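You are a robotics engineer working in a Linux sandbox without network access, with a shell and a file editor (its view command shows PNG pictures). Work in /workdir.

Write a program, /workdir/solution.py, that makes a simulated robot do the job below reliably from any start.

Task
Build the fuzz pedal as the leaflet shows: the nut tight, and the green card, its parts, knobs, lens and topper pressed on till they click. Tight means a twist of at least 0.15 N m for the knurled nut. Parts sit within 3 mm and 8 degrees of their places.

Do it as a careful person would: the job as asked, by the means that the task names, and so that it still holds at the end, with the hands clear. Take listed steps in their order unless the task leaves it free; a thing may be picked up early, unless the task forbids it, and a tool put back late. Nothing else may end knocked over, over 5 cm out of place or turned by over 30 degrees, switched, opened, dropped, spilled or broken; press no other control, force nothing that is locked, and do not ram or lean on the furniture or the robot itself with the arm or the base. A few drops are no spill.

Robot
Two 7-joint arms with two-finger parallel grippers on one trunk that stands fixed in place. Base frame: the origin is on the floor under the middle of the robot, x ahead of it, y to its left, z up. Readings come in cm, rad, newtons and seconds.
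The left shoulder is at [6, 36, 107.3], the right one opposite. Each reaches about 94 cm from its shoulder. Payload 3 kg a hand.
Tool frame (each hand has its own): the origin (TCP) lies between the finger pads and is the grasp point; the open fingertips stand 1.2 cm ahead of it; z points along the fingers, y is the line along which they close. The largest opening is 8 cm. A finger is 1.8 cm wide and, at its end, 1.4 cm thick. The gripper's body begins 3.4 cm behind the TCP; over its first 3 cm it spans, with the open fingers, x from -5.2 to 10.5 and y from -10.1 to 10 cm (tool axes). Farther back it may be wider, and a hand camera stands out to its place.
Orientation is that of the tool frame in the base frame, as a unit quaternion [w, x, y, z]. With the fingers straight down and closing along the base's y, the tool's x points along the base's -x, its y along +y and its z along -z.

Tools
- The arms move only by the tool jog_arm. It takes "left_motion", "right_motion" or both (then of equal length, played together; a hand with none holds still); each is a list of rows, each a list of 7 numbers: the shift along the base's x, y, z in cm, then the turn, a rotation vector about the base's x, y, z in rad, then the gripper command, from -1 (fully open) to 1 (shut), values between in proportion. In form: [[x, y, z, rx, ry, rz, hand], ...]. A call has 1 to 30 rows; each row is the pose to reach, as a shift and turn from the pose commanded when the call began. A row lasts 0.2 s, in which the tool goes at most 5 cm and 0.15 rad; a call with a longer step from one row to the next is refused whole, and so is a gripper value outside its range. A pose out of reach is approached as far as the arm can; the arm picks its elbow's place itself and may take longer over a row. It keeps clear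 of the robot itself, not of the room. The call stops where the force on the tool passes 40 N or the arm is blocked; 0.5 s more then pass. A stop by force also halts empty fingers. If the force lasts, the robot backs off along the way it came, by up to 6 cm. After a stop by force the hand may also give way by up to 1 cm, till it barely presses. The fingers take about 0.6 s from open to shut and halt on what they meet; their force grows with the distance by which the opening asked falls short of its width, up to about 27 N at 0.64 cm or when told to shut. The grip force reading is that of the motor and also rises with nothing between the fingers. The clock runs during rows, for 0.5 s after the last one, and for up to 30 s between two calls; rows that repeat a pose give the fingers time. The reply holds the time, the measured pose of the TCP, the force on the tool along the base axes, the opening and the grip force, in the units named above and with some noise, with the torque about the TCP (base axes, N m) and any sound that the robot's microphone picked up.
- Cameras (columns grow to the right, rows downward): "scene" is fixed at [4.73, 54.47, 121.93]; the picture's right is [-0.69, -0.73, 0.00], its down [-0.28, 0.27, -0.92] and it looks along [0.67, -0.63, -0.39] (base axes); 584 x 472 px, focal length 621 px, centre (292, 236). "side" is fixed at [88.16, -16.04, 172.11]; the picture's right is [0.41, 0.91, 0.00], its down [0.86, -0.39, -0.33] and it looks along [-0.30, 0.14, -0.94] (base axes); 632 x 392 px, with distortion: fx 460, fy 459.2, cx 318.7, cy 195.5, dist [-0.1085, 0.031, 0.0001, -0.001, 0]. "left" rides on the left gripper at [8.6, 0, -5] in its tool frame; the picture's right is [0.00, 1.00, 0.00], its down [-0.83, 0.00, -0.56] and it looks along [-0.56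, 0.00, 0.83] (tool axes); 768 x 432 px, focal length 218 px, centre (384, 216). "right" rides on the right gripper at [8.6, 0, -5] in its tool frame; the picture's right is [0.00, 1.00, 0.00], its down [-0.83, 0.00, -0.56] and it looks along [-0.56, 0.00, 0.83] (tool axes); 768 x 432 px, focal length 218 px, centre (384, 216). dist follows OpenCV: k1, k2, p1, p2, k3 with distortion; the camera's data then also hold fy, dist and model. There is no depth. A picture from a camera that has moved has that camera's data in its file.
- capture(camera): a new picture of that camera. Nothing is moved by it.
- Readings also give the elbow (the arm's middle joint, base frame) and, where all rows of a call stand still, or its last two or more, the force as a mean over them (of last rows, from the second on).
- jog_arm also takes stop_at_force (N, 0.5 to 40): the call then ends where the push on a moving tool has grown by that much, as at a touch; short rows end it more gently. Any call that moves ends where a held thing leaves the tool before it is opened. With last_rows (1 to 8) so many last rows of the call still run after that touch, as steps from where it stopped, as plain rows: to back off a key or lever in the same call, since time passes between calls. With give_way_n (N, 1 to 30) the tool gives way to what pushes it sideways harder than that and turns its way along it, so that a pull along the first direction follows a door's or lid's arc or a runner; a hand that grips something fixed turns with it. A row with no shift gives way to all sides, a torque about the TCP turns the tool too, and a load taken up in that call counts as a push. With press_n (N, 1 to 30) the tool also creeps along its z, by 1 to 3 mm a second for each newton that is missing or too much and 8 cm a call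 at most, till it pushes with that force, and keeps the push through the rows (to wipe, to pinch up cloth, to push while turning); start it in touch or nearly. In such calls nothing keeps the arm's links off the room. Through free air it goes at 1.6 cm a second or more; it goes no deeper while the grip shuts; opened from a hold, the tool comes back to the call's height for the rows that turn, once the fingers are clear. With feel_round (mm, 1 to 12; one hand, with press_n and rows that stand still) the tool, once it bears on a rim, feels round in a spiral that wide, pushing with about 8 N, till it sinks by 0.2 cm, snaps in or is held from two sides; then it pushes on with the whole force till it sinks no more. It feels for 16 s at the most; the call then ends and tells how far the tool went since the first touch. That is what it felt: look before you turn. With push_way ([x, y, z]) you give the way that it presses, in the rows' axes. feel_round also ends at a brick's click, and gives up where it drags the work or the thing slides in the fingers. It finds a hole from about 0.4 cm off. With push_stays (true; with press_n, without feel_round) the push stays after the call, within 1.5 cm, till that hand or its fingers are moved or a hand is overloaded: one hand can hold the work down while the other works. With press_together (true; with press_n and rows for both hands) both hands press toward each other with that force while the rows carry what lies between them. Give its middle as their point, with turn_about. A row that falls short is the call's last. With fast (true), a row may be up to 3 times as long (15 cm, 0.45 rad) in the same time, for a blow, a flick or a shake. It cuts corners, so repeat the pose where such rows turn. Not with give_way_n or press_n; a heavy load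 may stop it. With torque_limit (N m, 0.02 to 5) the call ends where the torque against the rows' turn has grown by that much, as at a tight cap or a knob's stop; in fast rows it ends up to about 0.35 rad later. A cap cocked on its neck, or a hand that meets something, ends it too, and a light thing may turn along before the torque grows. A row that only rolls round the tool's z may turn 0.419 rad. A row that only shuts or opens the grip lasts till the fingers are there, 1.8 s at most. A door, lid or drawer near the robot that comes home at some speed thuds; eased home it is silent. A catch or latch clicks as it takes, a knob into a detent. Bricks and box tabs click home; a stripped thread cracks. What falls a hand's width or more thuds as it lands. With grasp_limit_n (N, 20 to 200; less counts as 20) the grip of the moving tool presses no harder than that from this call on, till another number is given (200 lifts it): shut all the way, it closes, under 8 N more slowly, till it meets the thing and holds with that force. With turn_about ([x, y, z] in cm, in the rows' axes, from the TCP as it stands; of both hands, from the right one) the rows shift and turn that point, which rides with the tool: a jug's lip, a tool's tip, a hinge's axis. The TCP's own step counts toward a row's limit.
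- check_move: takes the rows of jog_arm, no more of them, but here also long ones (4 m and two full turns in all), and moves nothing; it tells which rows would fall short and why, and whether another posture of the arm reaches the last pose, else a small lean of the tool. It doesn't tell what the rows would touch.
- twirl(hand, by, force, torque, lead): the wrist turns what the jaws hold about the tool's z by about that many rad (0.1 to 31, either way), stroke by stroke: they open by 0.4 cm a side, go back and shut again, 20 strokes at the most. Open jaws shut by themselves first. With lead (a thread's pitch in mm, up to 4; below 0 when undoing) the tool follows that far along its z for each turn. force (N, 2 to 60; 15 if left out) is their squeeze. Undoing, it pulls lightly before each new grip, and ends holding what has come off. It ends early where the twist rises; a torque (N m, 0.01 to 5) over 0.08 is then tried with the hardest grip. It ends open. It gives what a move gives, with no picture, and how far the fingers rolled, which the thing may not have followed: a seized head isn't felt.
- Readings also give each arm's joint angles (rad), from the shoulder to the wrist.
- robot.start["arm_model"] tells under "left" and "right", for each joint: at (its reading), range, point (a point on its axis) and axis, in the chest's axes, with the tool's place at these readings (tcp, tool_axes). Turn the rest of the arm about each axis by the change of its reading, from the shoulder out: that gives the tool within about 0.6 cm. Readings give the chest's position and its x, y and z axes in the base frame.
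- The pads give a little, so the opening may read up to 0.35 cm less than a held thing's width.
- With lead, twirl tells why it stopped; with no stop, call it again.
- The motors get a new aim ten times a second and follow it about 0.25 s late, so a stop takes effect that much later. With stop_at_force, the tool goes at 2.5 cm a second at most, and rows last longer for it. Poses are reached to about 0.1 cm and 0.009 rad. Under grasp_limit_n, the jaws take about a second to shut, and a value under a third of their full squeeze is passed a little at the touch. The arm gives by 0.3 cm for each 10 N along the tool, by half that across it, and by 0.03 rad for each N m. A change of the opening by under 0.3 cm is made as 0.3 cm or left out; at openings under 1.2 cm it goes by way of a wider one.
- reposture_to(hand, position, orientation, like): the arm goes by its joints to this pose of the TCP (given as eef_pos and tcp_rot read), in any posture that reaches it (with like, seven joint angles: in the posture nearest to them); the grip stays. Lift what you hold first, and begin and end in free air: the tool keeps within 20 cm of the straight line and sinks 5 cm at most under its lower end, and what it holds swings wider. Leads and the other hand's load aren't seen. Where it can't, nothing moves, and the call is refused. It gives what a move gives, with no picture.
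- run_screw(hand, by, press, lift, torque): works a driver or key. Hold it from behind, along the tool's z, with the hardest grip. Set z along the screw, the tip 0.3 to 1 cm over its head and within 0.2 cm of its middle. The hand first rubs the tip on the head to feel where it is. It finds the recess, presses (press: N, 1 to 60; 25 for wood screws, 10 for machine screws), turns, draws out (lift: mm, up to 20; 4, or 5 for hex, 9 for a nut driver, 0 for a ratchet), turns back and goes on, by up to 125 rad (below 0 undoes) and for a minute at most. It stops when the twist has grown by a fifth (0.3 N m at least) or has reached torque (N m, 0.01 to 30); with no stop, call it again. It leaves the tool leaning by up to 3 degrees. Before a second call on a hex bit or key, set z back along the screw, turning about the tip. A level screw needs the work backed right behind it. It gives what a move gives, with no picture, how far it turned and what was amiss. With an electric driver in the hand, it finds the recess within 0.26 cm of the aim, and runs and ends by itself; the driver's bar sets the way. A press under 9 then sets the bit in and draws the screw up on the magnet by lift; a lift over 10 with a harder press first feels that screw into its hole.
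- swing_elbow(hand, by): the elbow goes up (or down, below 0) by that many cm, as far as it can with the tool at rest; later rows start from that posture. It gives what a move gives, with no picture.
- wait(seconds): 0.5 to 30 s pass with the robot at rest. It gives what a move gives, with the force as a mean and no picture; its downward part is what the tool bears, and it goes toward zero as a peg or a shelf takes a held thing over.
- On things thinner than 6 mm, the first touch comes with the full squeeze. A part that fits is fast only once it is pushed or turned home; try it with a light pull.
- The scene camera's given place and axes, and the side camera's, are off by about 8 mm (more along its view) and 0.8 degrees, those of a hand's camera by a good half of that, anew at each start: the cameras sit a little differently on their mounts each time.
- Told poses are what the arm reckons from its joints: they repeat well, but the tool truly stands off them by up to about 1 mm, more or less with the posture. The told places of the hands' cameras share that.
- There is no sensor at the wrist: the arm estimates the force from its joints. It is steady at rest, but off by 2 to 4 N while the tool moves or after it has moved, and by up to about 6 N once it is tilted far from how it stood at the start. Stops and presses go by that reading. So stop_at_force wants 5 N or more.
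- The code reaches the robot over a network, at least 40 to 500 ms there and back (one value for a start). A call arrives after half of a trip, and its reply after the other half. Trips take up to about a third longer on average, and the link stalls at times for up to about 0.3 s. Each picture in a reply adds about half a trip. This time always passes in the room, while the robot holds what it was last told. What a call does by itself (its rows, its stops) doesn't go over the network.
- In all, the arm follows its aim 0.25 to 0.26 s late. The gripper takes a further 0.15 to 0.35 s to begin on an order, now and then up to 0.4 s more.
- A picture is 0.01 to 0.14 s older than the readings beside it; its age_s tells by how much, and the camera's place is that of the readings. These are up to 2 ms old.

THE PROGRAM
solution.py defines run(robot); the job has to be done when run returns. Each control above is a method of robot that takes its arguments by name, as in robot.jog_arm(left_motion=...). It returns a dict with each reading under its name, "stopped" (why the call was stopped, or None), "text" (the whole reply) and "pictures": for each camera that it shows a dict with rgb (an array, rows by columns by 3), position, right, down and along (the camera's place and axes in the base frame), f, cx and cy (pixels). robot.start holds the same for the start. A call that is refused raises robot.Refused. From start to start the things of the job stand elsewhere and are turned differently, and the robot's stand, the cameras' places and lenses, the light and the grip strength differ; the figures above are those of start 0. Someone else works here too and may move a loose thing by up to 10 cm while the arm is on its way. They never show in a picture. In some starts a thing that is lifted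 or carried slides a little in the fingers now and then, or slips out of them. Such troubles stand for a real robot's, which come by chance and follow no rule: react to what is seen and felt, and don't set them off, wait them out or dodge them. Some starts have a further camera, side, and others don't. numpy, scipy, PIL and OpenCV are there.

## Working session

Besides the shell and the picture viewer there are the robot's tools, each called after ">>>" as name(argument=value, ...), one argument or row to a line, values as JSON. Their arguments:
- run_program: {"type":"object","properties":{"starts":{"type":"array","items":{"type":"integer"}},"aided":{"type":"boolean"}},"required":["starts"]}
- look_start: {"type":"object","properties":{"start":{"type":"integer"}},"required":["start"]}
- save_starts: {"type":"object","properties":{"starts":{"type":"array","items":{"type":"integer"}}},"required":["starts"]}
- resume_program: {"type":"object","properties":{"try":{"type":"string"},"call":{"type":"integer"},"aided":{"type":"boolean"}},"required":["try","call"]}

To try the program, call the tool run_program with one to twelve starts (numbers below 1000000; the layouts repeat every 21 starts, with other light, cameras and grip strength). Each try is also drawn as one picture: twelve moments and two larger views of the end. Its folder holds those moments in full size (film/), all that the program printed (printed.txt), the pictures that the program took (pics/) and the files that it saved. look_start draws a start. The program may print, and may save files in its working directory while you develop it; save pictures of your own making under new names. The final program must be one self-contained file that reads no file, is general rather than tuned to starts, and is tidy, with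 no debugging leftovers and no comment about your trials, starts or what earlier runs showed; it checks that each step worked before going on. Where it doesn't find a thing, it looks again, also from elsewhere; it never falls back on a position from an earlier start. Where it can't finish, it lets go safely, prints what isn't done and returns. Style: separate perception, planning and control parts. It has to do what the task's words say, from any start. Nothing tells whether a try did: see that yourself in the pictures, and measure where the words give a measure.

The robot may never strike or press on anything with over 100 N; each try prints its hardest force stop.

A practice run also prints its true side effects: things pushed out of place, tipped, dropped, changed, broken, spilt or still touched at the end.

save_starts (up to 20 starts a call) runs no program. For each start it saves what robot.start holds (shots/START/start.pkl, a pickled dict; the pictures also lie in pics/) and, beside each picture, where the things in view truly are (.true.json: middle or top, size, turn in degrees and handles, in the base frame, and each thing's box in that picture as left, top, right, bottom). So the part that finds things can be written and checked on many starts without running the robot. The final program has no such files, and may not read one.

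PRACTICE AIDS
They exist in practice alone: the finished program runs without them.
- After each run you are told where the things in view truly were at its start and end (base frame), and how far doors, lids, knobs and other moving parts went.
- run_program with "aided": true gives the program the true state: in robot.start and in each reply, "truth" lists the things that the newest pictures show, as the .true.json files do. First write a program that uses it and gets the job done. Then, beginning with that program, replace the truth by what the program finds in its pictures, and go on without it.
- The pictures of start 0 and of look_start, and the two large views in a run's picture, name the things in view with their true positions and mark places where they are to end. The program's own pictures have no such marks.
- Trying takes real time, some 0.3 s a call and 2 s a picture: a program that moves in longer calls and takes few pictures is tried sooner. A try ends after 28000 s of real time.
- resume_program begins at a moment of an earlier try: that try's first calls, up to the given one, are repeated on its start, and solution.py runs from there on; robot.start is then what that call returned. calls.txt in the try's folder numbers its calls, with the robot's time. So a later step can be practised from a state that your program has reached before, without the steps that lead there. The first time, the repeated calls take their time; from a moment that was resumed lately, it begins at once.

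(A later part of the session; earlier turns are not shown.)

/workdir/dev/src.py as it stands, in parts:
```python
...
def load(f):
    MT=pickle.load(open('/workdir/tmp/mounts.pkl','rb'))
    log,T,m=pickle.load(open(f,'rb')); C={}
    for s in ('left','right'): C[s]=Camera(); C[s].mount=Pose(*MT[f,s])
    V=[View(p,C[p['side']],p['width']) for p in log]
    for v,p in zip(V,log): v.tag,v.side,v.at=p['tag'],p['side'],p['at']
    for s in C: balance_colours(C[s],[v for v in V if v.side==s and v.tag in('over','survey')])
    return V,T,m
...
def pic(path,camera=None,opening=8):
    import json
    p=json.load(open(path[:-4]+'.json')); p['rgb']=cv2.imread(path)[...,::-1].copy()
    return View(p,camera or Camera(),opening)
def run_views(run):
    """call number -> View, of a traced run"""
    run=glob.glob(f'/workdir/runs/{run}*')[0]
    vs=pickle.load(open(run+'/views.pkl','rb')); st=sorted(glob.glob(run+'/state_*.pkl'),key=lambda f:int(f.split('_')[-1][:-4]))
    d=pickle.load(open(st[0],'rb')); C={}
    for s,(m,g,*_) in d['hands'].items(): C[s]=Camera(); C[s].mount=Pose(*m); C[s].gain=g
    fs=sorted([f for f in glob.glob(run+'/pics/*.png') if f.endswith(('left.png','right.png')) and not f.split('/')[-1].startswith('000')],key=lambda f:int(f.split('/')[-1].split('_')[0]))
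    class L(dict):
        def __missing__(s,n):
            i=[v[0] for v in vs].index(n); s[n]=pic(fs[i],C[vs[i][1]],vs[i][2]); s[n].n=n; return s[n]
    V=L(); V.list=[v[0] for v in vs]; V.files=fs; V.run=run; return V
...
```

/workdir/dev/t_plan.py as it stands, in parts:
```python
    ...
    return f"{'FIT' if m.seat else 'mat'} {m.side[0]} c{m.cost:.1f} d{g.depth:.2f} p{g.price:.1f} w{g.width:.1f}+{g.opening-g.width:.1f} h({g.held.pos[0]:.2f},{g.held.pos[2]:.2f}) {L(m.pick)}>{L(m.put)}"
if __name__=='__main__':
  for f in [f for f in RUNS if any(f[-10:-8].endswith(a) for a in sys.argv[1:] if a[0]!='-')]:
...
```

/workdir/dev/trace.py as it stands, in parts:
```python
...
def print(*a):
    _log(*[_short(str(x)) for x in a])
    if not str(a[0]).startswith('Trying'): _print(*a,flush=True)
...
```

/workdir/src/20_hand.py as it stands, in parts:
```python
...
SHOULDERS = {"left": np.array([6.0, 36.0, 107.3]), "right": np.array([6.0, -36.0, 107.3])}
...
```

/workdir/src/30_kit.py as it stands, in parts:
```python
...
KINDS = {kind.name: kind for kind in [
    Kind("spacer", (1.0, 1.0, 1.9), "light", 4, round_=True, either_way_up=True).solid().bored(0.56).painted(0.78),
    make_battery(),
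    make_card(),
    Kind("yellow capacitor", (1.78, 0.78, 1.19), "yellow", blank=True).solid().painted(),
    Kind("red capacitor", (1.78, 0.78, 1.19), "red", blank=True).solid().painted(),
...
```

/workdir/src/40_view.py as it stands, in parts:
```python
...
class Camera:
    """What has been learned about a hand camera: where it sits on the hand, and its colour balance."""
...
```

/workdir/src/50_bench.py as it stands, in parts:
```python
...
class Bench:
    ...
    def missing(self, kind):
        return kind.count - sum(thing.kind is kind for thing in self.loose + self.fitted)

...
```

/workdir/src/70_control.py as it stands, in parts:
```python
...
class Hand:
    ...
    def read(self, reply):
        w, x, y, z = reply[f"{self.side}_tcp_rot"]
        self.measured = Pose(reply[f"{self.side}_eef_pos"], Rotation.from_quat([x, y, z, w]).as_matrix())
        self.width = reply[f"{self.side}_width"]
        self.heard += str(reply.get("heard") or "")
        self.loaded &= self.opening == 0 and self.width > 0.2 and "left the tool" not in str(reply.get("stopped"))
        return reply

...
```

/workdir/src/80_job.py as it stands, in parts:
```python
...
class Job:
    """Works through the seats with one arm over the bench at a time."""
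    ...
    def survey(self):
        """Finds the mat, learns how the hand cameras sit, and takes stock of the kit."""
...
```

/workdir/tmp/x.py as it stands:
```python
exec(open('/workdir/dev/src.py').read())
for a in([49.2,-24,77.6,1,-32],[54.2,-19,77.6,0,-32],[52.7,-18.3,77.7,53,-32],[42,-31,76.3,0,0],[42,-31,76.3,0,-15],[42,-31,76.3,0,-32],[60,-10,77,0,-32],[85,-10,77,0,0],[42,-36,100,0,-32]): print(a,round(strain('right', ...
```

>>> run_program(
  starts=[0,2,4,5,6,7,8,9,10,11,12,13],
  aided=true,
)

```text
start 0: the program ran to its end; ended at 2588 s after 1200 calls; force stops 0; side effects: pressed on red guitar with the arm or base; picture: runs/023_start0/film.png
truly, at the start (base frame, cm): pedal battery middle [72.4, 21.3, 76.9], turned 8.0 degrees; board spacer middle [75.3, 13.0, 75.9], turned -28.0 degrees; board spacer middle [58.9, 27.6, 75.9], turned 53.0 degrees; board spacer middle [75.7, 26.8, 75.5], turned -73.0 degrees; board spacer middle [62.7, 29.9, 75.9], turned -2.0 degrees; pedal cover middle [63.2, 3.1, 77.8], turned 87.0 degrees; switch washer middle [70.0, -28.5, 77.0], turned -90.0 degrees; pedal circuit card middle [64.2, 12.2, 78.8], turned -90.0 degrees; chip middle [72.0, -31.8, 76.4], turned 117.0 degrees; film capacitor middle [67.8, -34.7, 76.4], turned 66.0 degrees; film capacitor middle [53.9, -24.8, 76.4], turned -163.0 degrees; knurled nut middle [56.3, -38.2, 76.4], turned 90.0 degrees; pedal knob middle [73.8, -36.5, 76.7], turned 92.0 degrees; pedal knob middle [64.2, -22.0, 76.7], turned -90.0 degrees; pedal knob middle [52.4, -31.8, 75.9], turned -92.0 degrees; lamp lens middle [61.4, -37.0, 76.5], turned -15.0 degrees
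truly, at the end (base frame, cm): pedal battery middle [64.1, -6.5, 77.4], turned -96.0 degrees; board spacer middle [69.4, -9.0, 77.3], turned -63.0 degrees; board spacer middle [58.7, -3.9, 77.7], turned 49.0 degrees; board spacer middle [69.8, -5.1, 77.5], turned -17.0 degrees; board spacer middle [58.3, -7.9, 77.6], turned -9.0 degrees; pedal cover middle [64.1, -6.6, 78.4], turned -96.0 degrees; switch washer middle [60.0, -6.1, 80.5], turned -96.0 degrees; pedal circuit card middle [64.1, -6.6, 80.4], turned -96.0 degrees; chip middle [63.2, -4.9, 79.2], turned -95.0 degrees; film capacitor middle [64.2, -8.3, 79.2], turned 84.0 degrees; film capacitor middle [61.8, -8.0, 79.2], turned 84.0 degrees; knurled nut middle [59.9, -6.2, 81.0], turned 68.0 degrees; pedal knob middle [73.8, -36.5, 76.7], turned 92.0 degrees; pedal knob middle [64.2, -22.0, 76.7], turned -90.0 degrees; pedal knob middle [52.4, -31.8, 75.9], turned -92.0 degrees; lamp lens middle [61.4, -37.0, 76.5], turned -15.0 degrees
Stopped: the nut would not go on. Not done: nut, knob, knob, knob, topper, lens.

start 2: the program ran to its end; ended at 2195 s after 883 calls; force stops 0; side effects: none; picture: runs/023_start2/film.png
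truly, at the start (base frame, cm): pedal battery middle [62.6, 30.5, 76.9], turned -147.0 degrees; board spacer middle [58.2, 23.2, 76.9], turned -163.0 degrees; board spacer middle [65.4, 15.4, 75.9], turned 17.0 degrees; board spacer middle [44.2, 32.0, 75.9], turned -14.0 degrees; board spacer middle [47.5, 30.4, 76.9], turned 28.0 degrees; pedal cover middle [54.2, 8.8, 77.8], turned -90.0 degrees; switch washer middle [60.0, -23.5, 77.0], turned -90.0 degrees; pedal circuit card middle [54.2, 17.2, 78.8], turned -90.0 degrees; chip middle [64.3, -26.6, 76.4], turned 51.0 degrees; film capacitor middle [62.7, -30.4, 76.4], turned 158.0 degrees; film capacitor middle [57.5, -32.1, 76.4], turned 166.0 degrees; knurled nut middle [52.2, -28.4, 76.4], turned 71.0 degrees; pedal knob middle [60.0, -17.0, 76.7], turned -90.0 degrees; pedal knob middle [42.6, -15.5, 75.7], turned -20.0 degrees; pedal knob middle [41.6, -12.6, 75.9], turned -78.0 degrees; lamp lens middle [65.8, -12.1, 75.6], turned -92.0 degrees
truly, at the end (base frame, cm): pedal battery middle [54.3, -1.9, 77.2], turned -90.0 degrees; board spacer middle [59.9, 0.0, 77.2], turned -163.0 degrees; board spacer middle [59.9, -4.0, 77.2], turned -56.0 degrees; board spacer middle [48.7, 0.0, 77.2], turned -16.0 degrees; board spacer middle [48.7, -4.0, 77.2], turned 24.0 degrees; pedal cover middle [54.3, -1.9, 78.2], turned -90.0 degrees; switch washer middle [50.1, -2.0, 80.1], turned -45.0 degrees; pedal circuit card middle [54.3, -2.0, 80.1], turned -90.0 degrees; chip middle [53.3, -0.5, 78.8], turned -91.0 degrees; film capacitor middle [54.6, -3.7, 79.0], turned 90.0 degrees; film capacitor middle [52.2, -3.7, 79.0], turned 90.0 degrees; knurled nut middle [50.1, -2.0, 80.7], turned 54.0 degrees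; pedal knob middle [58.9, -3.4, 80.9], turned -102.0 degrees; pedal knob middle [58.9, -0.6, 80.9], turned -94.0 degrees; pedal knob middle [56.3, -2.0, 80.9], turned -91.0 degrees; lamp lens middle [53.3, -2.0, 80.6], turned 89.0 degrees
The pedal is built.

start 4: the program ran to its end; ended at 1933 s after 976 calls; force stops 0; side effects: none; picture: runs/023_start4/film.png
truly, at the start (base frame, cm): pedal battery middle [67.4, 17.2, 75.9], turned -103.0 degrees; board spacer middle [44.1, 13.2, 76.9], turned 135.0 degrees; board spacer middle [45.4, 25.5, 75.9], turned -29.0 degrees; board spacer middle [45.5, 4.1, 76.9], turned 65.0 degrees; board spacer middle [58.4, 11.9, 76.9], turned -145.0 degrees; pedal cover middle [54.2, -1.2, 77.8], turned -90.0 degrees; switch washer middle [60.0, -33.5, 77.0], turned -90.0 degrees; pedal circuit card middle [54.2, 7.2, 78.8], turned -90.0 degrees; chip middle [64.5, -11.9, 76.4], turned 42.0 degrees; film capacitor middle [44.8, -12.0, 76.4], turned 105.0 degrees; film capacitor middle [42.7, -31.5, 75.4], turned 19.0 degrees; knurled nut middle [44.1, -42.8, 76.4], turned 0.0 degrees; pedal knob middle [60.1, -39.4, 76.7], turned 173.0 degrees; pedal knob middle [41.7, -21.6, 75.9], turned 99.0 degrees; pedal knob middle [53.7, -39.0, 76.7], turned -159.0 degrees; lamp lens middle [50.0, -42.8, 76.5], turned -170.0 degrees
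truly, at the end (base frame, cm): pedal battery middle [54.1, -12.0, 77.2], turned -90.0 degrees; board spacer middle [48.5, -13.9, 77.2], turned 104.0 degrees; board spacer middle [48.5, -9.9, 77.2], turned -36.0 degrees; board spacer middle [59.7, -14.0, 77.2], turned 35.0 degrees; board spacer middle [59.7, -10.0, 77.2], turned 124.0 degrees; pedal cover middle [54.1, -12.0, 78.2], turned -90.0 degrees; switch washer middle [50.0, -12.0, 80.1], turned -90.0 degrees; pedal circuit card middle [54.1, -12.0, 80.1], turned -90.0 degrees; chip middle [53.1, -10.5, 78.8], turned -91.0 degrees; film capacitor middle [54.4, -13.7, 79.0], turned 90.0 degrees; film capacitor middle [52.0, -13.7, 79.0], turned 90.0 degrees; knurled nut middle [49.9, -12.0, 80.7], turned -15.0 degrees; pedal knob middle [60.0, -39.4, 76.7], turned 173.0 degrees; pedal knob middle [48.3, -2.8, 76.9], turned -180.0 degrees; pedal knob middle [53.6, -39.0, 76.7], turned -159.0 degrees; lamp lens middle [49.9, -42.8, 76.5], turned -170.0 degrees
Stopped: the knob would not go on. Not done: knob, knob, knob, topper, lens.

start 5: the program ran to its end; ended at 2394 s after 963 calls; force stops 1, the hardest at 40 N; side effects: none; picture: runs/023_start5/film.png
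truly, at the start (base frame, cm): pedal battery middle [59.8, 31.5, 76.9], turned 132.0 degrees; board spacer middle [81.7, 20.4, 75.9], turned 123.0 degrees; board spacer middle [59.2, 38.7, 75.9], turned 8.0 degrees; board spacer middle [78.0, 17.8, 76.9], turned 7.0 degrees; board spacer middle [79.7, 38.9, 75.9], turned 42.0 degrees; pedal cover middle [69.2, 13.8, 77.8], turned -90.0 degrees; switch washer middle [75.0, -18.5, 77.0], turned -90.0 degrees; pedal circuit card middle [69.2, 22.2, 78.8], turned -90.0 degrees; chip middle [75.4, -5.5, 77.0], turned -90.0 degrees; film capacitor middle [71.2, -27.9, 76.4], turned 79.0 degrees; film capacitor middle [56.4, -9.0, 75.4], turned -52.0 degrees; knurled nut middle [57.7, -21.0, 75.9], turned -65.0 degrees; pedal knob middle [75.4, -25.2, 76.7], turned 121.0 degrees; pedal knob middle [67.8, -24.1, 76.7], turned 57.0 degrees; pedal knob middle [76.4, -29.1, 76.7], turned 118.0 degrees; lamp lens middle [60.5, -26.9, 76.5], turned 49.0 degrees
truly, at the end (base frame, cm): pedal battery middle [69.4, 3.1, 77.2], turned -90.0 degrees; board spacer middle [75.0, 5.1, 77.2], turned 128.0 degrees; board spacer middle [63.7, 1.1, 77.2], turned 11.0 degrees; board spacer middle [75.0, 1.1, 77.2], turned 14.0 degrees; board spacer middle [63.8, 5.1, 77.2], turned 40.0 degrees; pedal cover middle [69.3, 3.1, 78.2], turned -90.0 degrees; switch washer middle [65.1, 3.1, 80.1], turned -91.0 degrees; pedal circuit card middle [69.4, 3.1, 80.1], turned -90.0 degrees; chip middle [68.4, 4.6, 78.8], turned -90.0 degrees; film capacitor middle [69.7, 1.4, 79.0], turned 90.0 degrees; film capacitor middle [67.3, 1.4, 79.0], turned -90.0 degrees; knurled nut middle [65.2, 3.1, 80.7], turned -74.0 degrees; pedal knob middle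 [74.0, 4.5, 80.9], turned -87.0 degrees; pedal knob middle [74.0, 1.7, 80.9], turned -88.0 degrees; pedal knob middle [71.4, 3.1, 80.9], turned -89.0 degrees; lamp lens middle [68.4, 3.1, 80.6], turned 37.0 degrees
The pedal is built.

start 6: the program ran to its end; ended at 1178 s after 776 calls; force stops 0; side effects: none; picture: runs/023_start6/film.png
truly, at the start (base frame, cm): pedal battery middle [53.0, 34.6, 76.9], turned -85.0 degrees; board spacer middle [65.8, 21.3, 75.9], turned -32.0 degrees; board spacer middle [55.3, 39.4, 75.9], turned 24.0 degrees; board spacer middle [66.0, 28.2, 75.9], turned -68.0 degrees; board spacer middle [63.9, 36.9, 75.9], turned 79.0 degrees; pedal cover middle [50.3, 10.8, 77.8], turned -93.0 degrees; switch washer middle [60.0, -18.5, 77.0], turned -90.0 degrees; pedal circuit card middle [54.2, 22.2, 78.8], turned -90.0 degrees; chip middle [64.2, 3.2, 76.4], turned 58.0 degrees; film capacitor middle [65.8, -17.9, 75.6], turned 0.0 degrees; film capacitor middle [48.4, -5.5, 76.6], turned -90.0 degrees; knurled nut middle [42.9, -23.7, 76.0], turned -176.0 degrees; pedal knob middle [58.9, -25.6, 76.7], turned -83.0 degrees; pedal knob middle [42.7, -16.8, 75.9], turned -109.0 degrees; pedal knob middle [50.1, -28.3, 76.7], turned -43.0 degrees; lamp lens middle [63.8, -21.8, 76.5], turned 75.0 degrees
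truly, at the end (base frame, cm): pedal battery middle [54.2, 3.0, 77.2], turned -90.0 degrees; board spacer middle [48.6, 4.9, 77.2], turned 23.0 degrees; board spacer middle [48.6, 0.9, 77.2], turned 77.0 degrees; pedal cover middle [54.2, 2.9, 78.2], turned -90.0 degrees; switch washer middle [50.0, 2.9, 80.1], turned -89.0 degrees; pedal circuit card middle [54.2, 2.9, 80.1], turned -90.0 degrees; chip middle [53.2, 4.4, 78.8], turned -90.0 degrees; film capacitor middle [54.5, 1.2, 79.0], turned -90.0 degrees; film capacitor middle [52.1, 1.2, 79.0], turned -90.0 degrees; knurled nut middle [50.0, 2.9, 81.2], turned -179.0 degrees; pedal knob middle [58.9, -25.6, 76.7], turned -83.0 degrees; pedal knob middle [42.7, -16.8, 75.9], turned -109.0 degrees; pedal knob middle [50.1, -28.3, 76.7], turned -43.0 degrees; lamp lens middle [63.8, -21.8, 76.5], turned 75.0 degrees; switch topper middle [50.0, -21.1, 76.5], turned 45.0 degrees; wad of receipts middle [58.0, -77.0, 75.4], turned -76.0 degrees
Stopped: the nut would not go on. Not done: nut, knob, knob, knob, topper, lens.

start 7: the program did not end by itself; ended at 36 s after 42 calls; force stops 0; side effects: none; picture: runs/023_start7/film.png
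truly, at the start (base frame, cm): pedal battery middle [66.4, 22.1, 75.9], turned -163.0 degrees; board spacer middle [62.1, 3.9, 76.9], turned -86.0 degrees; board spacer middle [59.2, 24.1, 75.9], turned -155.0 degrees; board spacer middle [56.4, 12.2, 76.9], turned 128.0 degrees; board spacer middle [44.5, 7.3, 76.9], turned -54.0 degrees; pedal cover middle [54.2, -1.2, 77.8], turned -90.0 degrees; switch washer middle [60.0, -33.5, 77.0], turned -90.0 degrees; pedal circuit card middle [54.2, 7.2, 78.8], turned -90.0 degrees; chip middle [55.2, -36.9, 76.4], turned -127.0 degrees; film capacitor middle [58.4, -43.9, 76.4], turned 119.0 degrees; film capacitor middle [42.5, -23.4, 75.4], turned -155.0 degrees; knurled nut middle [43.2, -39.4, 76.1], turned 1.0 degrees; pedal knob middle [49.0, -37.9, 76.7], turned 90.0 degrees; pedal knob middle [63.0, -38.7, 76.7], turned 119.0 degrees; pedal knob middle [42.6, -33.5, 75.7], turned -69.0 degrees; lamp lens middle [49.2, -44.9, 76.5], turned -10.0 degrees
truly, at the end (base frame, cm): pedal battery middle [66.4, 22.1, 75.9], turned -163.0 degrees; board spacer middle [62.1, 3.9, 76.9], turned -86.0 degrees; board spacer middle [59.2, 24.1, 75.9], turned -155.0 degrees; board spacer middle [56.4, 12.2, 76.9], turned 128.0 degrees; board spacer middle [44.5, 7.3, 76.9], turned -54.0 degrees; pedal cover middle [54.2, -1.2, 77.8], turned -90.0 degrees; switch washer middle [60.0, -33.5, 77.0], turned -90.0 degrees; pedal circuit card middle [54.2, 7.2, 78.8], turned -90.0 degrees; chip middle [55.2, -36.9, 76.4], turned -127.0 degrees; film capacitor middle [58.4, -43.9, 76.4], turned 119.0 degrees; film capacitor middle [42.5, -23.4, 75.4], turned -155.0 degrees; knurled nut middle [43.2, -39.4, 76.1], turned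 1.0 degrees; pedal knob middle [49.0, -37.9, 76.7], turned 90.0 degrees; pedal knob middle [63.0, -38.7, 76.7], turned 119.0 degrees; pedal knob middle [42.6, -33.5, 75.7], turned -69.0 degrees; lamp lens middle [49.2, -44.9, 76.5], turned -10.0 degrees

start 8: the program ran to its end; ended at 1863 s after 886 calls; force stops 0; side effects: none; picture: runs/023_start8/film.png
truly, at the start (base frame, cm): pedal battery middle [70.6, 2.4, 76.6], turned 63.0 degrees; board spacer middle [55.1, 26.9, 75.9], turned -84.0 degrees; board spacer middle [49.8, 12.7, 76.9], turned -2.0 degrees; board spacer middle [59.0, 12.7, 76.9], turned -107.0 degrees; board spacer middle [72.8, 15.6, 75.9], turned 104.0 degrees; pedal cover middle [59.2, -1.2, 77.8], turned -90.0 degrees; switch washer middle [65.0, -33.5, 77.0], turned -90.0 degrees; pedal circuit card middle [59.2, 7.2, 78.8], turned -90.0 degrees; chip middle [54.1, -40.8, 76.4], turned -111.0 degrees; film capacitor middle [47.0, -20.5, 75.4], turned -11.0 degrees; film capacitor middle [46.4, -13.9, 75.4], turned -35.0 degrees; knurled nut middle [47.8, -31.4, 75.9], turned 130.0 degrees; pedal knob middle [55.8, -37.4, 76.7], turned -94.0 degrees; pedal knob middle [47.5, -26.2, 76.1], turned -138.0 degrees; pedal knob middle [53.4, -27.0, 76.7], turned -90.0 degrees; lamp lens middle [69.0, -36.3, 76.5], turned -72.0 degrees
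truly, at the end (base frame, cm): pedal battery middle [59.3, -12.0, 77.2], turned -90.0 degrees; board spacer middle [53.7, -10.0, 77.2], turned -102.0 degrees; board spacer middle [53.6, -14.0, 77.2], turned 103.0 degrees; pedal cover middle [59.2, -12.0, 78.2], turned -90.0 degrees; switch washer middle [55.0, -12.0, 80.1], turned -60.0 degrees; pedal circuit card middle [59.3, -12.0, 80.1], turned -90.0 degrees; chip middle [58.3, -10.5, 78.8], turned -91.0 degrees; film capacitor middle [59.6, -13.7, 79.0], turned 90.0 degrees; film capacitor middle [57.2, -13.7, 79.0], turned 90.0 degrees; knurled nut middle [55.1, -12.0, 80.7], turned 94.0 degrees; pedal knob middle [55.8, -37.4, 76.7], turned -94.0 degrees; pedal knob middle [47.5, -26.2, 76.1], turned -140.0 degrees; pedal knob middle [63.9, -13.4, 80.9], turned -90.0 degrees; lamp lens middle [69.0, -36.3, 76.5], turned -72.0 degrees; switch topper middle [65.2, -39.6, 76.5], turned -19.0 degrees; parcel middle [79.2, 57.0, 78.5], turned -90.0 degrees
Stopped: the knob would not go on. Not done: knob, knob, topper, lens.

start 9: the program ran to its end; ended at 1429 s after 616 calls; force stops 2, the hardest at 42 N; side effects: none; picture: runs/023_start9/film.png
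truly, at the start (base frame, cm): pedal battery middle [75.1, 18.4, 76.8], turned -46.0 degrees; board spacer middle [75.3, 13.4, 75.9], turned -81.0 degrees; board spacer middle [65.9, 27.1, 75.9], turned -120.0 degrees; board spacer middle [65.0, 19.9, 76.9], turned -180.0 degrees; board spacer middle [60.4, 31.3, 75.9], turned -131.0 degrees; pedal cover middle [58.7, 1.4, 77.8], turned 95.0 degrees; switch washer middle [70.0, -28.5, 77.0], turned -90.0 degrees; pedal circuit card middle [64.2, 12.2, 78.8], turned -90.0 degrees; chip middle [53.9, -7.2, 76.4], turned 169.0 degrees; film capacitor middle [76.3, -31.5, 75.6], turned 12.0 degrees; film capacitor middle [58.4, -15.5, 76.6], turned -90.0 degrees; knurled nut middle [66.8, -34.6, 76.4], turned 129.0 degrees; pedal knob middle [54.3, -34.2, 76.7], turned -2.0 degrees; pedal knob middle [64.2, -22.0, 76.7], turned -90.0 degrees; pedal knob middle [53.8, -17.5, 76.7], turned -179.0 degrees; lamp lens middle [72.6, -32.0, 76.5], turned 179.0 degrees
truly, at the end (base frame, cm): pedal battery middle [64.3, -6.9, 77.2], turned -90.0 degrees; board spacer middle [69.9, -8.9, 77.2], turned -80.0 degrees; board spacer middle [58.7, -8.9, 77.2], turned -88.0 degrees; board spacer middle [69.9, -5.0, 77.2], turned 179.0 degrees; board spacer middle [58.7, -5.0, 77.2], turned -132.0 degrees; pedal cover middle [64.3, -7.0, 78.2], turned -90.0 degrees; switch washer middle [60.1, -7.0, 80.1], turned -90.0 degrees; pedal circuit card middle [64.3, -7.0, 80.1], turned -90.0 degrees; chip middle [63.3, -5.5, 78.8], turned -90.0 degrees; film capacitor middle [64.6, -8.7, 79.0], turned 90.0 degrees; film capacitor middle [62.2, -8.7, 79.0], turned -90.0 degrees; knurled nut middle [60.1, -7.0, 80.7], turned 117.0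 degrees; pedal knob middle [66.3, -7.0, 80.9], turned -88.0 degrees; pedal knob middle [68.9, -5.6, 80.9], turned -91.0 degrees; pedal knob middle [68.9, -8.4, 80.9], turned -89.0 degrees; lamp lens middle [63.3, -7.0, 80.6], turned 177.0 degrees
The pedal is built.

start 10: the program ran to its end; ended at 2562 s after 1040 calls; force stops 0; side effects: none; picture: runs/023_start10/film.png
truly, at the start (base frame, cm): pedal battery middle [68.9, 32.8, 75.9], turned 14.0 degrees; board spacer middle [79.0, 29.1, 75.9], turned -77.0 degrees; board spacer middle [64.3, 29.6, 75.9], turned -163.0 degrees; board spacer middle [72.0, 16.9, 76.9], turned 57.0 degrees; board spacer middle [84.6, 17.2, 76.9], turned 83.0 degrees; pedal cover middle [74.2, 3.8, 77.8], turned -90.0 degrees; switch washer middle [80.0, -28.5, 77.0], turned -90.0 degrees; pedal circuit card middle [74.2, 12.2, 78.8], turned -90.0 degrees; chip middle [84.6, -24.0, 76.4], turned -9.0 degrees; film capacitor middle [76.2, -36.4, 76.4], turned 99.0 degrees; film capacitor middle [63.0, -14.9, 75.7], turned 178.0 degrees; knurled nut middle [82.7, -37.7, 76.4], turned -23.0 degrees; pedal knob middle [61.4, -7.7, 75.9], turned -93.0 degrees; pedal knob middle [70.2, -32.0, 76.7], turned 53.0 degrees; pedal knob middle [61.7, -34.3, 75.9], turned -105.0 degrees; lamp lens middle [62.5, -24.7, 75.5], turned 86.0 degrees
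truly, at the end (base frame, cm): pedal battery middle [74.3, -6.9, 77.2], turned -89.0 degrees; board spacer middle [68.6, -9.0, 77.2], turned -77.0 degrees; board spacer middle [79.9, -9.0, 77.2], turned 102.0 degrees; board spacer middle [79.9, -5.0, 77.2], turned 87.0 degrees; pedal cover middle [74.3, -7.0, 78.2], turned -90.0 degrees; switch washer middle [70.1, -6.9, 80.1], turned -59.0 degrees; pedal circuit card middle [74.3, -7.0, 80.1], turned -90.0 degrees; chip middle [73.3, -5.5, 78.8], turned -90.0 degrees; film capacitor middle [74.6, -8.7, 79.0], turned 90.0 degrees; film capacitor middle [72.2, -8.7, 79.0], turned 90.0 degrees; knurled nut middle [70.1, -7.0, 80.7], turned -40.0 degrees; pedal knob middle [78.9, -8.4, 80.9], turned -89.0 degrees; pedal knob middle [78.9, -5.6, 80.9], turned -88.0 degrees; pedal knob middle [72.8, -23.3, 76.9], turned 1.0 degrees; lamp lens middle [62.5, -24.7, 75.5], turned 86.0 degrees; switch topper middle [84.1, -33.5, 76.5], turned 12.0 degrees
Stopped: the knob would not go on. Not done: knob, topper, lens.

start 11: the program ran to its end; ended at 1602 s after 621 calls; force stops 0; side effects: none; picture: runs/023_start11/film.png
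truly, at the start (base frame, cm): pedal battery middle [56.0, 28.1, 76.9], turned -17.0 degrees; board spacer middle [61.3, 32.4, 75.9], turned 119.0 degrees; board spacer middle [44.2, 19.3, 76.9], turned -149.0 degrees; board spacer middle [61.2, 21.6, 76.9], turned 64.0 degrees; board spacer middle [52.3, 36.1, 75.9], turned 30.0 degrees; pedal cover middle [54.2, 8.8, 77.8], turned -90.0 degrees; switch washer middle [60.0, -23.5, 77.0], turned -90.0 degrees; pedal circuit card middle [54.2, 17.2, 78.8], turned -90.0 degrees; chip middle [55.9, -26.7, 76.4], turned 77.0 degrees; film capacitor middle [42.5, -24.4, 75.4], turned 46.0 degrees; film capacitor middle [46.8, -32.3, 76.4], turned -96.0 degrees; knurled nut middle [62.3, -33.1, 76.4], turned 1.0 degrees; pedal knob middle [64.3, -26.1, 76.7], turned 104.0 degrees; pedal knob middle [54.2, -17.0, 76.7], turned -90.0 degrees; pedal knob middle [57.7, -33.7, 76.7], turned -62.0 degrees; lamp lens middle [51.3, -30.8, 76.5], turned 12.0 degrees
truly, at the end (base frame, cm): pedal battery middle [54.3, -2.1, 77.2], turned -90.0 degrees; board spacer middle [59.9, -4.1, 77.2], turned -153.0 degrees; board spacer middle [59.9, -0.1, 77.2], turned 34.0 degrees; board spacer middle [48.7, -0.1, 77.2], turned 34.0 degrees; pedal cover middle [54.2, -2.1, 78.2], turned -90.0 degrees; switch washer middle [50.1, -2.1, 80.1], turned -90.0 degrees; pedal circuit card middle [54.2, -2.1, 80.1], turned -90.0 degrees; chip middle [53.2, -0.6, 78.8], turned -91.0 degrees; film capacitor middle [54.5, -3.8, 79.0], turned -91.0 degrees; film capacitor middle [52.1, -3.8, 79.0], turned -90.0 degrees; knurled nut middle [50.0, -2.1, 80.7], turned -12.0 degrees; pedal knob middle [58.8, -0.7, 80.9], turned -93.0 degrees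; pedal knob middle [58.8, -3.5, 80.9], turned -92.0 degrees; pedal knob middle [56.2, -2.1, 80.9], turned -90.0 degrees; lamp lens middle [53.2, -2.1, 80.6], turned 12.0 degrees; switch topper middle [50.0, -2.1, 82.0], turned 90.0 degrees
The pedal is built.

start 12: the program ran to its end; ended at 2032 s after 876 calls; force stops 2, the hardest at 40 N; side effects: none; picture: runs/023_start12/film.png
truly, at the start (base frame, cm): pedal battery middle [59.9, 44.7, 75.9], turned 23.0 degrees; board spacer middle [59.3, 26.8, 76.9], turned 146.0 degrees; board spacer middle [68.5, 37.5, 76.9], turned -74.0 degrees; board spacer middle [72.0, 32.2, 76.9], turned 170.0 degrees; board spacer middle [82.2, 28.7, 75.9], turned 55.0 degrees; pedal cover middle [69.2, 18.8, 77.8], turned -90.0 degrees; switch washer middle [75.0, -13.5, 77.0], turned -90.0 degrees; pedal circuit card middle [69.2, 27.2, 78.8], turned -90.0 degrees; chip middle [59.0, -1.9, 76.4], turned -48.0 degrees; film capacitor middle [81.5, -5.8, 75.9], turned 18.0 degrees; film capacitor middle [59.4, -9.4, 76.4], turned -1.0 degrees; knurled nut middle [71.9, -19.6, 76.4], turned -149.0 degrees; pedal knob middle [62.8, -23.4, 76.7], turned -115.0 degrees; pedal knob middle [63.8, -19.4, 76.7], turned 80.0 degrees; pedal knob middle [63.4, -7.0, 76.7], turned -90.0 degrees; lamp lens middle [57.5, 6.3, 75.5], turned -83.0 degrees
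truly, at the end (base frame, cm): pedal battery middle [69.3, 8.0, 77.2], turned -90.0 degrees; board spacer middle [75.0, 6.0, 77.2], turned 146.0 degrees; board spacer middle [63.7, 9.9, 77.2], turned -29.0 degrees; board spacer middle [74.9, 10.0, 77.2], turned -174.0 degrees; board spacer middle [63.7, 5.9, 77.2], turned 51.0 degrees; pedal cover middle [69.3, 7.9, 78.2], turned -90.0 degrees; switch washer middle [65.1, 7.9, 80.1], turned -91.0 degrees; pedal circuit card middle [69.4, 7.9, 80.1], turned -90.0 degrees; chip middle [68.4, 9.4, 78.8], turned -90.0 degrees; film capacitor middle [69.7, 6.2, 79.0], turned 90.0 degrees; film capacitor middle [67.3, 6.2, 79.0], turned -90.0 degrees; knurled nut middle [65.2, 7.9, 80.7], turned -163.0 degrees; pedal knob middle [71.4, 7.9, 80.9], turned -94.0 degrees; pedal knob middle [74.0, 9.3, 80.9], turned -90.0 degrees; pedal knob middle [74.0, 6.5, 80.9], turned -85.0 degrees; lamp lens middle [68.4, 7.9, 80.6], turned -83.0 degrees
The pedal is built.

start 13: the program ran to its end; ended at 1670 s after 793 calls; force stops 1, the hardest at 41 N; side effects: none; picture: runs/023_start13/film.png
truly, at the start (base frame, cm): pedal battery middle [65.6, 27.7, 76.3], turned 76.0 degrees; board spacer middle [70.3, 16.9, 76.9], turned 28.0 degrees; board spacer middle [82.7, 22.9, 75.9], turned 24.0 degrees; board spacer middle [71.0, 26.9, 75.9], turned -111.0 degrees; board spacer middle [76.8, 25.4, 76.9], turned -10.0 degrees; pedal cover middle [69.2, 3.8, 77.8], turned -90.0 degrees; switch washer middle [75.0, -28.5, 77.0], turned -90.0 degrees; pedal circuit card middle [69.2, 12.2, 78.8], turned -90.0 degrees; chip middle [66.4, -32.3, 76.4], turned 46.0 degrees; film capacitor middle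 [79.0, -34.3, 76.4], turned -78.0 degrees; film capacitor middle [56.6, -9.8, 75.6], turned 128.0 degrees; knurled nut middle [72.8, -39.1, 76.4], turned 176.0 degrees; pedal knob middle [67.6, -37.7, 76.7], turned -98.0 degrees; pedal knob middle [57.8, -31.8, 75.9], turned -92.0 degrees; pedal knob middle [61.1, -37.6, 76.7], turned -45.0 degrees; lamp lens middle [57.8, -27.0, 75.5], turned -5.0 degrees
truly, at the end (base frame, cm): pedal battery middle [69.2, -7.0, 77.2], turned -90.0 degrees; pedal cover middle [69.3, -7.0, 78.2], turned -90.0 degrees; switch washer middle [65.0, -7.0, 80.1], turned -90.0 degrees; pedal circuit card middle [69.3, -7.0, 80.1], turned -90.0 degrees; chip middle [68.3, -5.5, 78.8], turned -90.0 degrees; film capacitor middle [69.6, -8.7, 79.0], turned -90.0 degrees; film capacitor middle [67.2, -8.7, 79.0], turned 90.0 degrees; knurled nut middle [65.1, -7.0, 80.7], turned 160.0 degrees; pedal knob middle [73.9, -5.6, 80.9], turned -95.0 degrees; pedal knob middle [73.9, -8.4, 80.9], turned -87.0 degrees; pedal knob middle [71.3, -7.0, 80.9], turned -89.0 degrees; lamp lens middle [68.3, -7.0, 80.6], turned -4.0 degrees; switch topper middle [65.1, -7.0, 82.0], turned -90.0 degrees
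The pedal is built.
```

```bash
cd /workdir
python3 dev/sum.py 023 | cut -c1-900; ls runs/023_start7; tail -3 runs/023_start7/trace.txt runs/023_start7/printed.txt | cut -c1-200
```

```text
start0 FAIL cpu146 t2588 n1200 | survey[]:missing [] low ['spacer (11.04,20.00,0.01) s0.25'] | 1spacer@69[FmmF]:fingers missed spacer.; NOT; spacer is no longer there. | 6red@267[mmFmmF]:feel | 9cover@487[F]:feel | 11nut@536[FFF]:fingers met something beside nut. x2; NOT x23; sweep x10; short x12; arm was blocked x7; arm was blocked (forearm on something outs x11; **Stopped: the nut would not go on. Not done: nut, knob, knob,
start2 OK cpu136 t2195 n883 | survey[]:missing [] low ['knob (-12.70,-10.48,-0.07) s0.23'] | 6red@193[mmF]:red capacitor is no longer there. | 8chip@326[mF]:chip is no longer there. | 10washer@408[F]:feel | 12knob@499[F]:knob is no longer there. x3; feel | 14knob@589[mF]:knob is no longer there. | 15topper@655[F]:feel | 16lens@685[mmmmF]:lens is no longer there. x9
start4 FAIL cpu136 t1933 n976 | 3spacer@114[FFF]:feel x2; fingers met something beside spacer. | 7yellow@293[mmFmmmF]: | 9cover@479[F]:NOT | 12knob@591[mmmmmmmmmmmmmmmmmmmmmmmm]:**Stopped: the knob would not go on. Not done: knob, knob, kno
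start5 OK cpu104 t2394 n963 | 5card@190[F]:feel | 6red@219[mFmmF]: | 7yellow@329[mmFmmmF]: | 11nut@572[mFFFF]:NOT; fingers met something beside nut. | 12knob@810[F]:feel | 14knob@872[F]:feel | 15topper@904[F]:feel
start6 FAIL cpu87 t1178 n776 | survey[]:missing [] low ['chip (10.04,0.30,0.46) s0.24'] | 0spacer@42[F]:spacer is no longer there. | 4battery@155[F]:feel | 11nut@389[mF]:short x316; arm fell short.; no arm reaches there. x21; **Stopped: the nut would not go on. Not done: nut, knob, knob,
start7 FAIL cpu87 t1178 n776 | 
start8 FAIL cpu144 t1863 n886 | 1spacer@66[F]:feel | 3spacer@118[F]:feel | 5card@186[F]:feel | 6red@216[mmFmmF]:feel | 7yellow@342[mmFmmmF]: | 13knob@668[]:knob is no longer there. x24; **Stopped: the knob would not go on. Not done: knob, knob, top
start9 OK cpu92 t1429 n616 | 4battery@161[mmF]:held thing left tool; battery cannot be taken where it lies. | 12knob@470[F]:feel
start10 FAIL cpu224 t2562 n1040 | survey[]:missing [] low ['knob (1.03,0.64,1.55) s0.21'] | 8chip@301[mF]:NOT | 12knob@473[mmmF]:NOT | 13knob@573[F]:NOT; arm was blocked (forearm on something outs x7 | 14knob@628[mmmmmmmmmmmmmmmmmmmmmmmm]:**Stopped: the knob would not go on. Not done: knob, topper, l
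start11 OK cpu89 t1602 n621 | 7yellow@255[mF]:feel | 8chip@301[F]:SLIDE[0.1, -0.1, 0.3]@316 | 9cover@331[F]:feel | 11nut@381[F]:SLIDE[-0.0, -0.0, 0.3]@395 | 12knob@441[F]:SLIDE[0.1, -0.0, 0.3]@454 | 13knob@469[mFF]:held thing left tool; NOT | 14knob@535[F]:SLIDE[-0.0, 0.0, 0.3]@548 | 16lens@592[F]:SLIDE[-0.1, -0.0, 0.5]@605
start12 OK cpu132 t2032 n876 | survey[]:missing [] low ['red capacitor (6.75,11.25,0.89) s0.19'] | 6red@211[mmmmmF]:NOT x2; sweep; fingers met something beside red capac x2; red capacitor is no longer there. | 7yellow@403[mFmmmF]:yellow capacitor is no longer there. x4 | 10washer@624[F]:SLIDE[0.1, -0.1, 0.3]@637 | 14knob@786[F]:short
start13 OK cpu111 t1670 n793 | 8chip@313[mmF]:short x6 | 9cover@399[F]:short x24 | 12knob@544[mmmF]:knob is no longer there. x3; short | 13knob@675[F]:short x2 | 14knob@705[F]:short
calls.txt
film
film.png
pics
printed.txt
solution.py
trace.txt
views.pkltail: option used in invalid context -- 3
```

```bash
cd /workdir && cat runs/023_start7/printed.txt | tail -n 5 | cut -c1-200; tail -n 2 runs/023_start7/trace.txt; echo; sed -n '/===== 11/,$p' runs/023_start0/trace.txt | cut -c1-190 | sed 's/TRUE/T/' | head -24; echo; sed -n '/===== 11/,$p' runs/023_start6/trace.txt | cut -c1-170 | sed 's/TRUE/T/'| head -16; echo; grep -h "40 N" runs/023_start*/trace.txt | cut -c1-150
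```

```text
[5]  sweep left
[23]  sweep right

[536] ===== 11 nut cpu84 r [-0.1, 0.6, 0.6, 2.0, -0.1, 0.7, -1.6]
[539]  see nut (-7.88,-31.15,0.42) yaw-1 t0 s0.89 v1  T d[-0.1, 0.0, -0.0] y-180 t0
[544]  FIT r c0.3 d0.64 p0.0 w2.57 (-7.88,-31.16,1.32)y29p0 > (-4.20,-0.00,6.19)y30p0  T d[-0.1, 0.1, -0.0] y-180 t0
[549]   load d[0.03, 0.0, -0.02] r[-0.2, -1.7, -0.0] s0.72 w2.52  T d[-0.2, -0.0, -0.0] y-179 t1
[551]     jog 7 (-4.17,0.05,6.17) F [-1.0, -0.0, 2.0] w2.51  touch   
[551]   let go (-4.17,0.05,4.88)
[559]  see nut (-4.21,0.01,5.31) yaw-2 t1 s0.98 v2  T d[-0.2, -0.0, -0.0] y-178 t0
[563]     twi  (-4.31,0.03,6.00) F [-1.0, -1.0, 2.0] w3.87  None [' 6.283'] Tz0.05 
[568]     twi  (-4.31,0.00,5.94) F [-0.0, -1.0, 2.0] w3.87  None [' 6.283'] Tz0.03 
[573]     twi  (-4.34,0.02,5.86) F [-1.0, -1.0, 2.0] w3.87  None [' 6.283'] Tz0.12 
[578]     twi  (-4.27,0.03,6.10) F [-1.0, -2.0, 3.0] w3.86  None [' 6.283'] Tz0.1 
[583]     twi  (-4.29,0.02,5.89) F [-0.0, 0.0, 3.0] w3.85  None [' 6.283'] Tz0.12 
[588]     twi  (-4.30,-0.03,5.96) F [0.0, -0.0, 3.0] w3.85  None [' 6.283'] Tz0.06 
[593]     twi  (-4.27,0.06,6.04) F [-0.0, -0.0, 2.0] w3.9  None [' 6.283'] Tz0.07 
[598]     twi  (-4.32,0.01,5.95) F [-1.0, -0.0, 4.0] w3.93  None [' 6.283'] Tz0.14 
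[603]     twi  (-4.34,-0.04,5.94) F [-1.0, -2.0, 4.0] w3.9  None [' 6.283'] Tz0.1 
[608]     twi  (-4.51,0.19,5.91) F [-2.0, -2.0, 0.0] w3.91  None [' 6.283'] Tz0.03 
[616]  see nut (-4.20,0.03,4.69) yaw-0 t1 s0.86 v2  T d[-0.1, 0.1, 0.0] y165 t0
[620]  FIT r c0.3 d0.62 p0.0 w2.60 (-4.21,0.02,5.61)y45p0 > (-4.20,-0.00,6.21)y45p0  T d[-0.1, 0.1, -0.0] y165 t0
[625]   load d[0.02, -0.0, 0.05] r[0.1, -1.5, 0.0] s-0.12 w2.52  T d[-0.2, -0.0, 0.0] y165 t21
[627]     jog 7 (-4.34,0.02,5.97) F [-2.0, -1.0, 0.0] w2.51  touch   
[627]   let go (-4.33,0.02,4.66)
[635]  see nut (-4.28,0.04,5.02) yaw-1 t1 s0.86 v2  T d[-0.1, 0.0, -0.0] y161 t2
[639]     twi  (-4.71,-0.34,6.18) F [-1.0, -1.0, 3.0] w3.96  None [' 6.283'] Tz0.13 

[389] ===== 11 nut cpu74 r [-0.1, 0.6, 0.8, 2.0, -0.2, 0.8, -1.8]
[392]  see nut (-11.23,-26.73,0.04) yaw-2 t32 s0.62 v1  T d[-0.1, -0.1, -0.0] y-87 t31
[398]  MAT l c1.8 d0.56 p0.0 w2.60 (-11.79,-26.75,0.88)y-0p-27 > (-6.01,-11.96,1.41)y0p5  T d[-0.1, -0.0, -0.1] y-87 t31
[403]   let go (-5.95,-11.96,-0.03)
[409]  see nut (-5.93,-11.98,0.39) yaw-2 t0 s0.97 v1  T d[-0.1, -0.0, 0.0] y-87 t0
[414]  FIT l c0.3 d0.61 p0.0 w2.57 (-5.93,-11.99,1.32)y-59p0 > (-4.20,-0.00,6.22)y-60p0  T d[-0.1, 0.0, -0.0] y-87 t0
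[419]   load d[0.03, -0.0, -0.1] r[-0.1, -0.2, -0.0] s0.83 w2.49  T d[-0.1, 0.0, 0.1] y-88 t0
[421]     jog 7 (-4.28,0.01,6.12) F [0.0, -2.0, 2.0] w2.49  touch   
[421]   let go (-4.28,0.00,4.80)
[430]  see nut (-4.21,-0.01,5.32) yaw-2 t1 s1.08 v2  T d[-0.0, 0.1, -0.0] y-87 t0
[434]     twi  (-4.24,-0.01,5.85) F [-0.0, 1.0, -0.0] w3.86  None [' 6.283'] Tz0.16 
[436]    short row 4: joint 3, 7 at its end (1 is at the shoulder); short by 0.2 cm a
[437]     jog  (-8.86,29.01,18.71) F [-1.0, -2.0, -0.0] w3.86  None [' joint 2, 7 at its end (1 is at the shoulder); short by 0.4 cm and 0.035 rad)']  
[437] Trying again: the arm fell short.
[439]    short row 1: joint 2, 7 at its end (1 is at the shoulder); short by 10.0 cm 
[440]    short row 1: joint 2, 7 at its end (1 is at the shoulder); short by 10.2 cm 

[402]     jog 27 (0.47,-1.67,4.79) F [-1.0, -0.0, 5.0] w0.97  the force on the tool passed its limit at 40 N (the readings are from after the stop)   
[785]     jog 20 (4.81,1.44,6.88) F [0.0, 2.0, 1.0] w0.59 snap the force on the tool passed its limit at 40 N (the readings are from after the stop)  
[661]     twi  (-4.40,0.26,6.39) F [0.0, 2.0, -1.0] w1.26  the force on the tool passed its limit at 40 N (the readings are from after the stop) [' 1.
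```

```bash
cd /workdir && cat > dev/replay_survey.py <<'EOF'
# python3 dev/replay_survey.py 023_start7 : runs Job.survey on a run's saved pictures
exec(open('/workdir/dev/src.py').read())
import resource
def replay(run):
    run=glob.glob(f'/workdir/runs/{run}')[0]; vs=pickle.load(open(run+'/views.pkl','rb'))
    fs=sorted([f for f in glob.glob(run+'/pics/*.png') if f.endswith(('left.png','right.png')) and not f.split('/')[-1].startswith('000')],key=lambda f:int(f.split('/')[-1].split('_')[0]))
    job=object.__new__(Job); todo=[(v,f) for v,f in zip(vs,fs) if v[0]<=42]
    class H:
        def __init__(s,side): s.side,s.camera=side,Camera()
        def travel(s,*a): pass
        def look(s):
            v,f=next(x for x in todo if x[0][1]==s.side); todo.remove((v,f)); return pic(f,s.camera,v[2])
    job.hands={s:H(s) for s in SHOULDERS}; job.park=lambda h:None; job.under_way=None
    job.sweep=lambda side:[job.hands[side].look() for x in list(todo) if x[0][1]==side]
    job.survey(); return job
if __name__=='__main__':
    t=time.time(); job=replay(sys.argv[1]); print(time.time()-t,resource.getrusage(0).ru_maxrss//1024,'MB',[k.name for k in KINDS.values() if job.bench.missing(k)])
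EOF
timeout 300 python3 -X faulthandler dev/replay_survey.py 023_start7 2>&1 | tail -n 8 | cut -c1-200; tail -n 3 runs/023_start7/calls.txt; ls -la runs/023_start7/*.txt
```

```text
30.88433313369751 456 MB []
40 33.7 s check_move
41 35.5 s jog_arm
42 35.6 s capture
-rw-r--r-- 1 agent agent 774 Jan  1  1970 runs/023_start7/calls.txt
-rw-r--r-- 1 agent agent   0 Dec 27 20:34 runs/023_start7/printed.txt
-rw-r--r-- 1 agent agent  34 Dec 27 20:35 runs/023_start7/trace.txt
```

```bash
cd /workdir && sed -n '/===== 12/,$p' runs/023_start4/trace.txt | cut -c1-150 | sed 's/TRUE/T/' | head -14; echo; sed -n '/===== 13/,$p' runs/023_start8/trace.txt | cut -c1-150 | sed 's/TRUE/T/' | head -4; echo; sed -n '/===== 13/,$p' runs/023_start10/trace.txt | cut -c1-200 | sed 's/TRUE/T/' | head -8; echo; sed -n '/===== 12/,/===== 13/p' runs/023_start2/trace.txt | cut -c1-150 | sed 's/TRUE/T/' | tail -n 11
```

```text
[591] ===== 12 knob cpu83 r [0.7, 0.3, -0.2, 2.4, 0.1, 0.5, -0.0]
[594]  see knob (-12.46,-9.52,-0.06) yaw-80 t90 s0.58 v1  T d[0.0, -0.1, -0.0] y-171 t90
[599]  MAT r c1.4 d0.65 p0.0 w1.86 (-12.08,-9.44,0.60)y11p35 > (-5.77,-9.39,1.64)y100p-32  T d[-0.0, -0.1, -0.0] y-171 t90
[604]   let go (-5.83,-8.96,0.34)
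[610]  see knob (-5.78,-9.37,0.75) yaw1 t180 s0.79 v1  T d[-0.1, -0.0, -0.0] y-110 t180
[614]  MAT r c1.0 d0.76 p0.0 w1.86 (-5.78,-9.81,1.60)y91p-32 > (-5.86,9.87,1.56)y91p51  T d[-0.0, -0.0, -0.0] y-110 t180
[619]   let go (-5.78,9.03,0.37)
[625]  see knob (-6.03,9.22,0.94) yaw-2 t90 s0.65 v1  T d[-0.0, -0.0, -0.0] y-92 t90
[630]  MAT r c0.9 d0.65 p0.0 w1.86 (-6.00,10.00,1.55)y88p51 > (-5.87,-9.44,1.67)y88p-32  T d[-0.0, -0.0, -0.0] y-92 t90
[635]   let go (-5.85,-8.93,0.16)
[641]  see knob (-5.89,-8.96,0.75) yaw-1 t180 s0.81 v1  T d[-0.0, -0.0, -0.0] y-125 t180
[646]  MAT r c1.0 d0.76 p0.0 w1.86 (-5.91,-9.40,1.60)y88p-32 > (-5.84,9.87,1.56)y89p51  T d[-0.0, -0.0, -0.1] y-125 t180
[651]   let go (-5.81,9.06,0.28)
[657]  see knob (-5.83,9.20,0.94) yaw91 t90 s0.66 v1  T d[-0.0, 0.0, -0.0] y-91 t90

[668] ===== 13 knob cpu88 r [0.6, 0.5, -0.3, 1.9, 0.2, 0.7, 0.8]
[671]  see knob (-11.59,-14.21,0.07) yaw-81 t36 s0.56 v1  T d[-0.1, 0.1, 0.0] y-50 t34
[676] Trying again: the knob is no longer there.
[680]  see knob (-11.59,-14.27,0.06) yaw-58 t40 s0.61 v1  T d[-0.1, 0.1, 0.0] y-50 t34

[573] ===== 13 knob cpu153 r [0.2, 1.0, 0.3, 1.0, -0.3, 1.1, 0.5]
[579]  NOT knob (-13.63,1.17,-0.07) yaw98 t90 s-0.19 v2  T d[18.3, -2.6, 5.0] y1 t0
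[585]     jog  (-23.85,28.25,19.73) F [-2.0, -0.0, -1.0] w7.99  the arm was blocked (forearm on something outside)   [1.8, -1.2, -1.4, 2.4, -1.2, 1.2, -0.2]
[585] Trying again: the arm was blocked (forearm on something outside)
[587]     jog  (-24.33,29.02,23.99) F [-0.0, 0.0, -1.0] w7.99  the arm was blocked (forearm on something outside)   [1.8, -1.2, -1.3, 2.4, -1.1, 1.3, -0.2]
[587] Trying again: the arm was blocked (forearm on something outside)
[589]     jog  (-24.92,29.50,28.08) F [-1.0, -5.0, 1.0] w7.99  the arm was blocked (forearm on something outside)   [1.7, -1.2, -1.2, 2.4, -1.0, 1.3, -0.2]
[589] Trying again: the arm was blocked (forearm on something outside)

[522]  see knob (5.87,-15.15,0.71) yaw0 t0 s0.95 v1  T d[0.0, 0.1, -0.0] y0 t0
[527] Trying again: the knob is no longer there.
[531]  see knob (5.86,-15.15,0.71) yaw0 t0 s0.87 v1  T d[0.0, 0.1, -0.0] y0 t0
[540]  FIT r c0.3 d0.79 p0.0 w1.84 (6.12,-15.19,1.32)y-20p0 > (4.86,-1.55,5.64)y-30p0  T d[0.0, 0.1, 0.0] y0 t0
[545]   load d[-0.02, 0.0, 0.06] r[-0.1, -2.1, -0.6] s0.34 w1.77  T d[-0.0, -0.1, 0.2] y-11 t0
[547]     jog 7 (4.79,-1.56,6.44) F [2.0, 0.0, 1.0] w1.77  touch   
[548]     jog feel (5.01,-1.71,5.60) F [1.0, -2.0, 4.0] w1.77  sank/held [' [0.19, -0.17, -0.83]']  
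[548]   let go (4.75,-1.55,4.26)
[557]  see knob (4.51,-1.29,4.73) yaw-1 t2 s0.78 v2  T d[0.1, -0.1, 0.3] y-12 t0
[560]     jog 20 (4.69,-1.39,6.89) F [1.0, -1.0, 3.0] w0.0 snap touch   
[561] ===== 13 knob cpu81 r [0.6, 0.5, -0.1, 1.9, 0.1, 0.7, -1.6]
```

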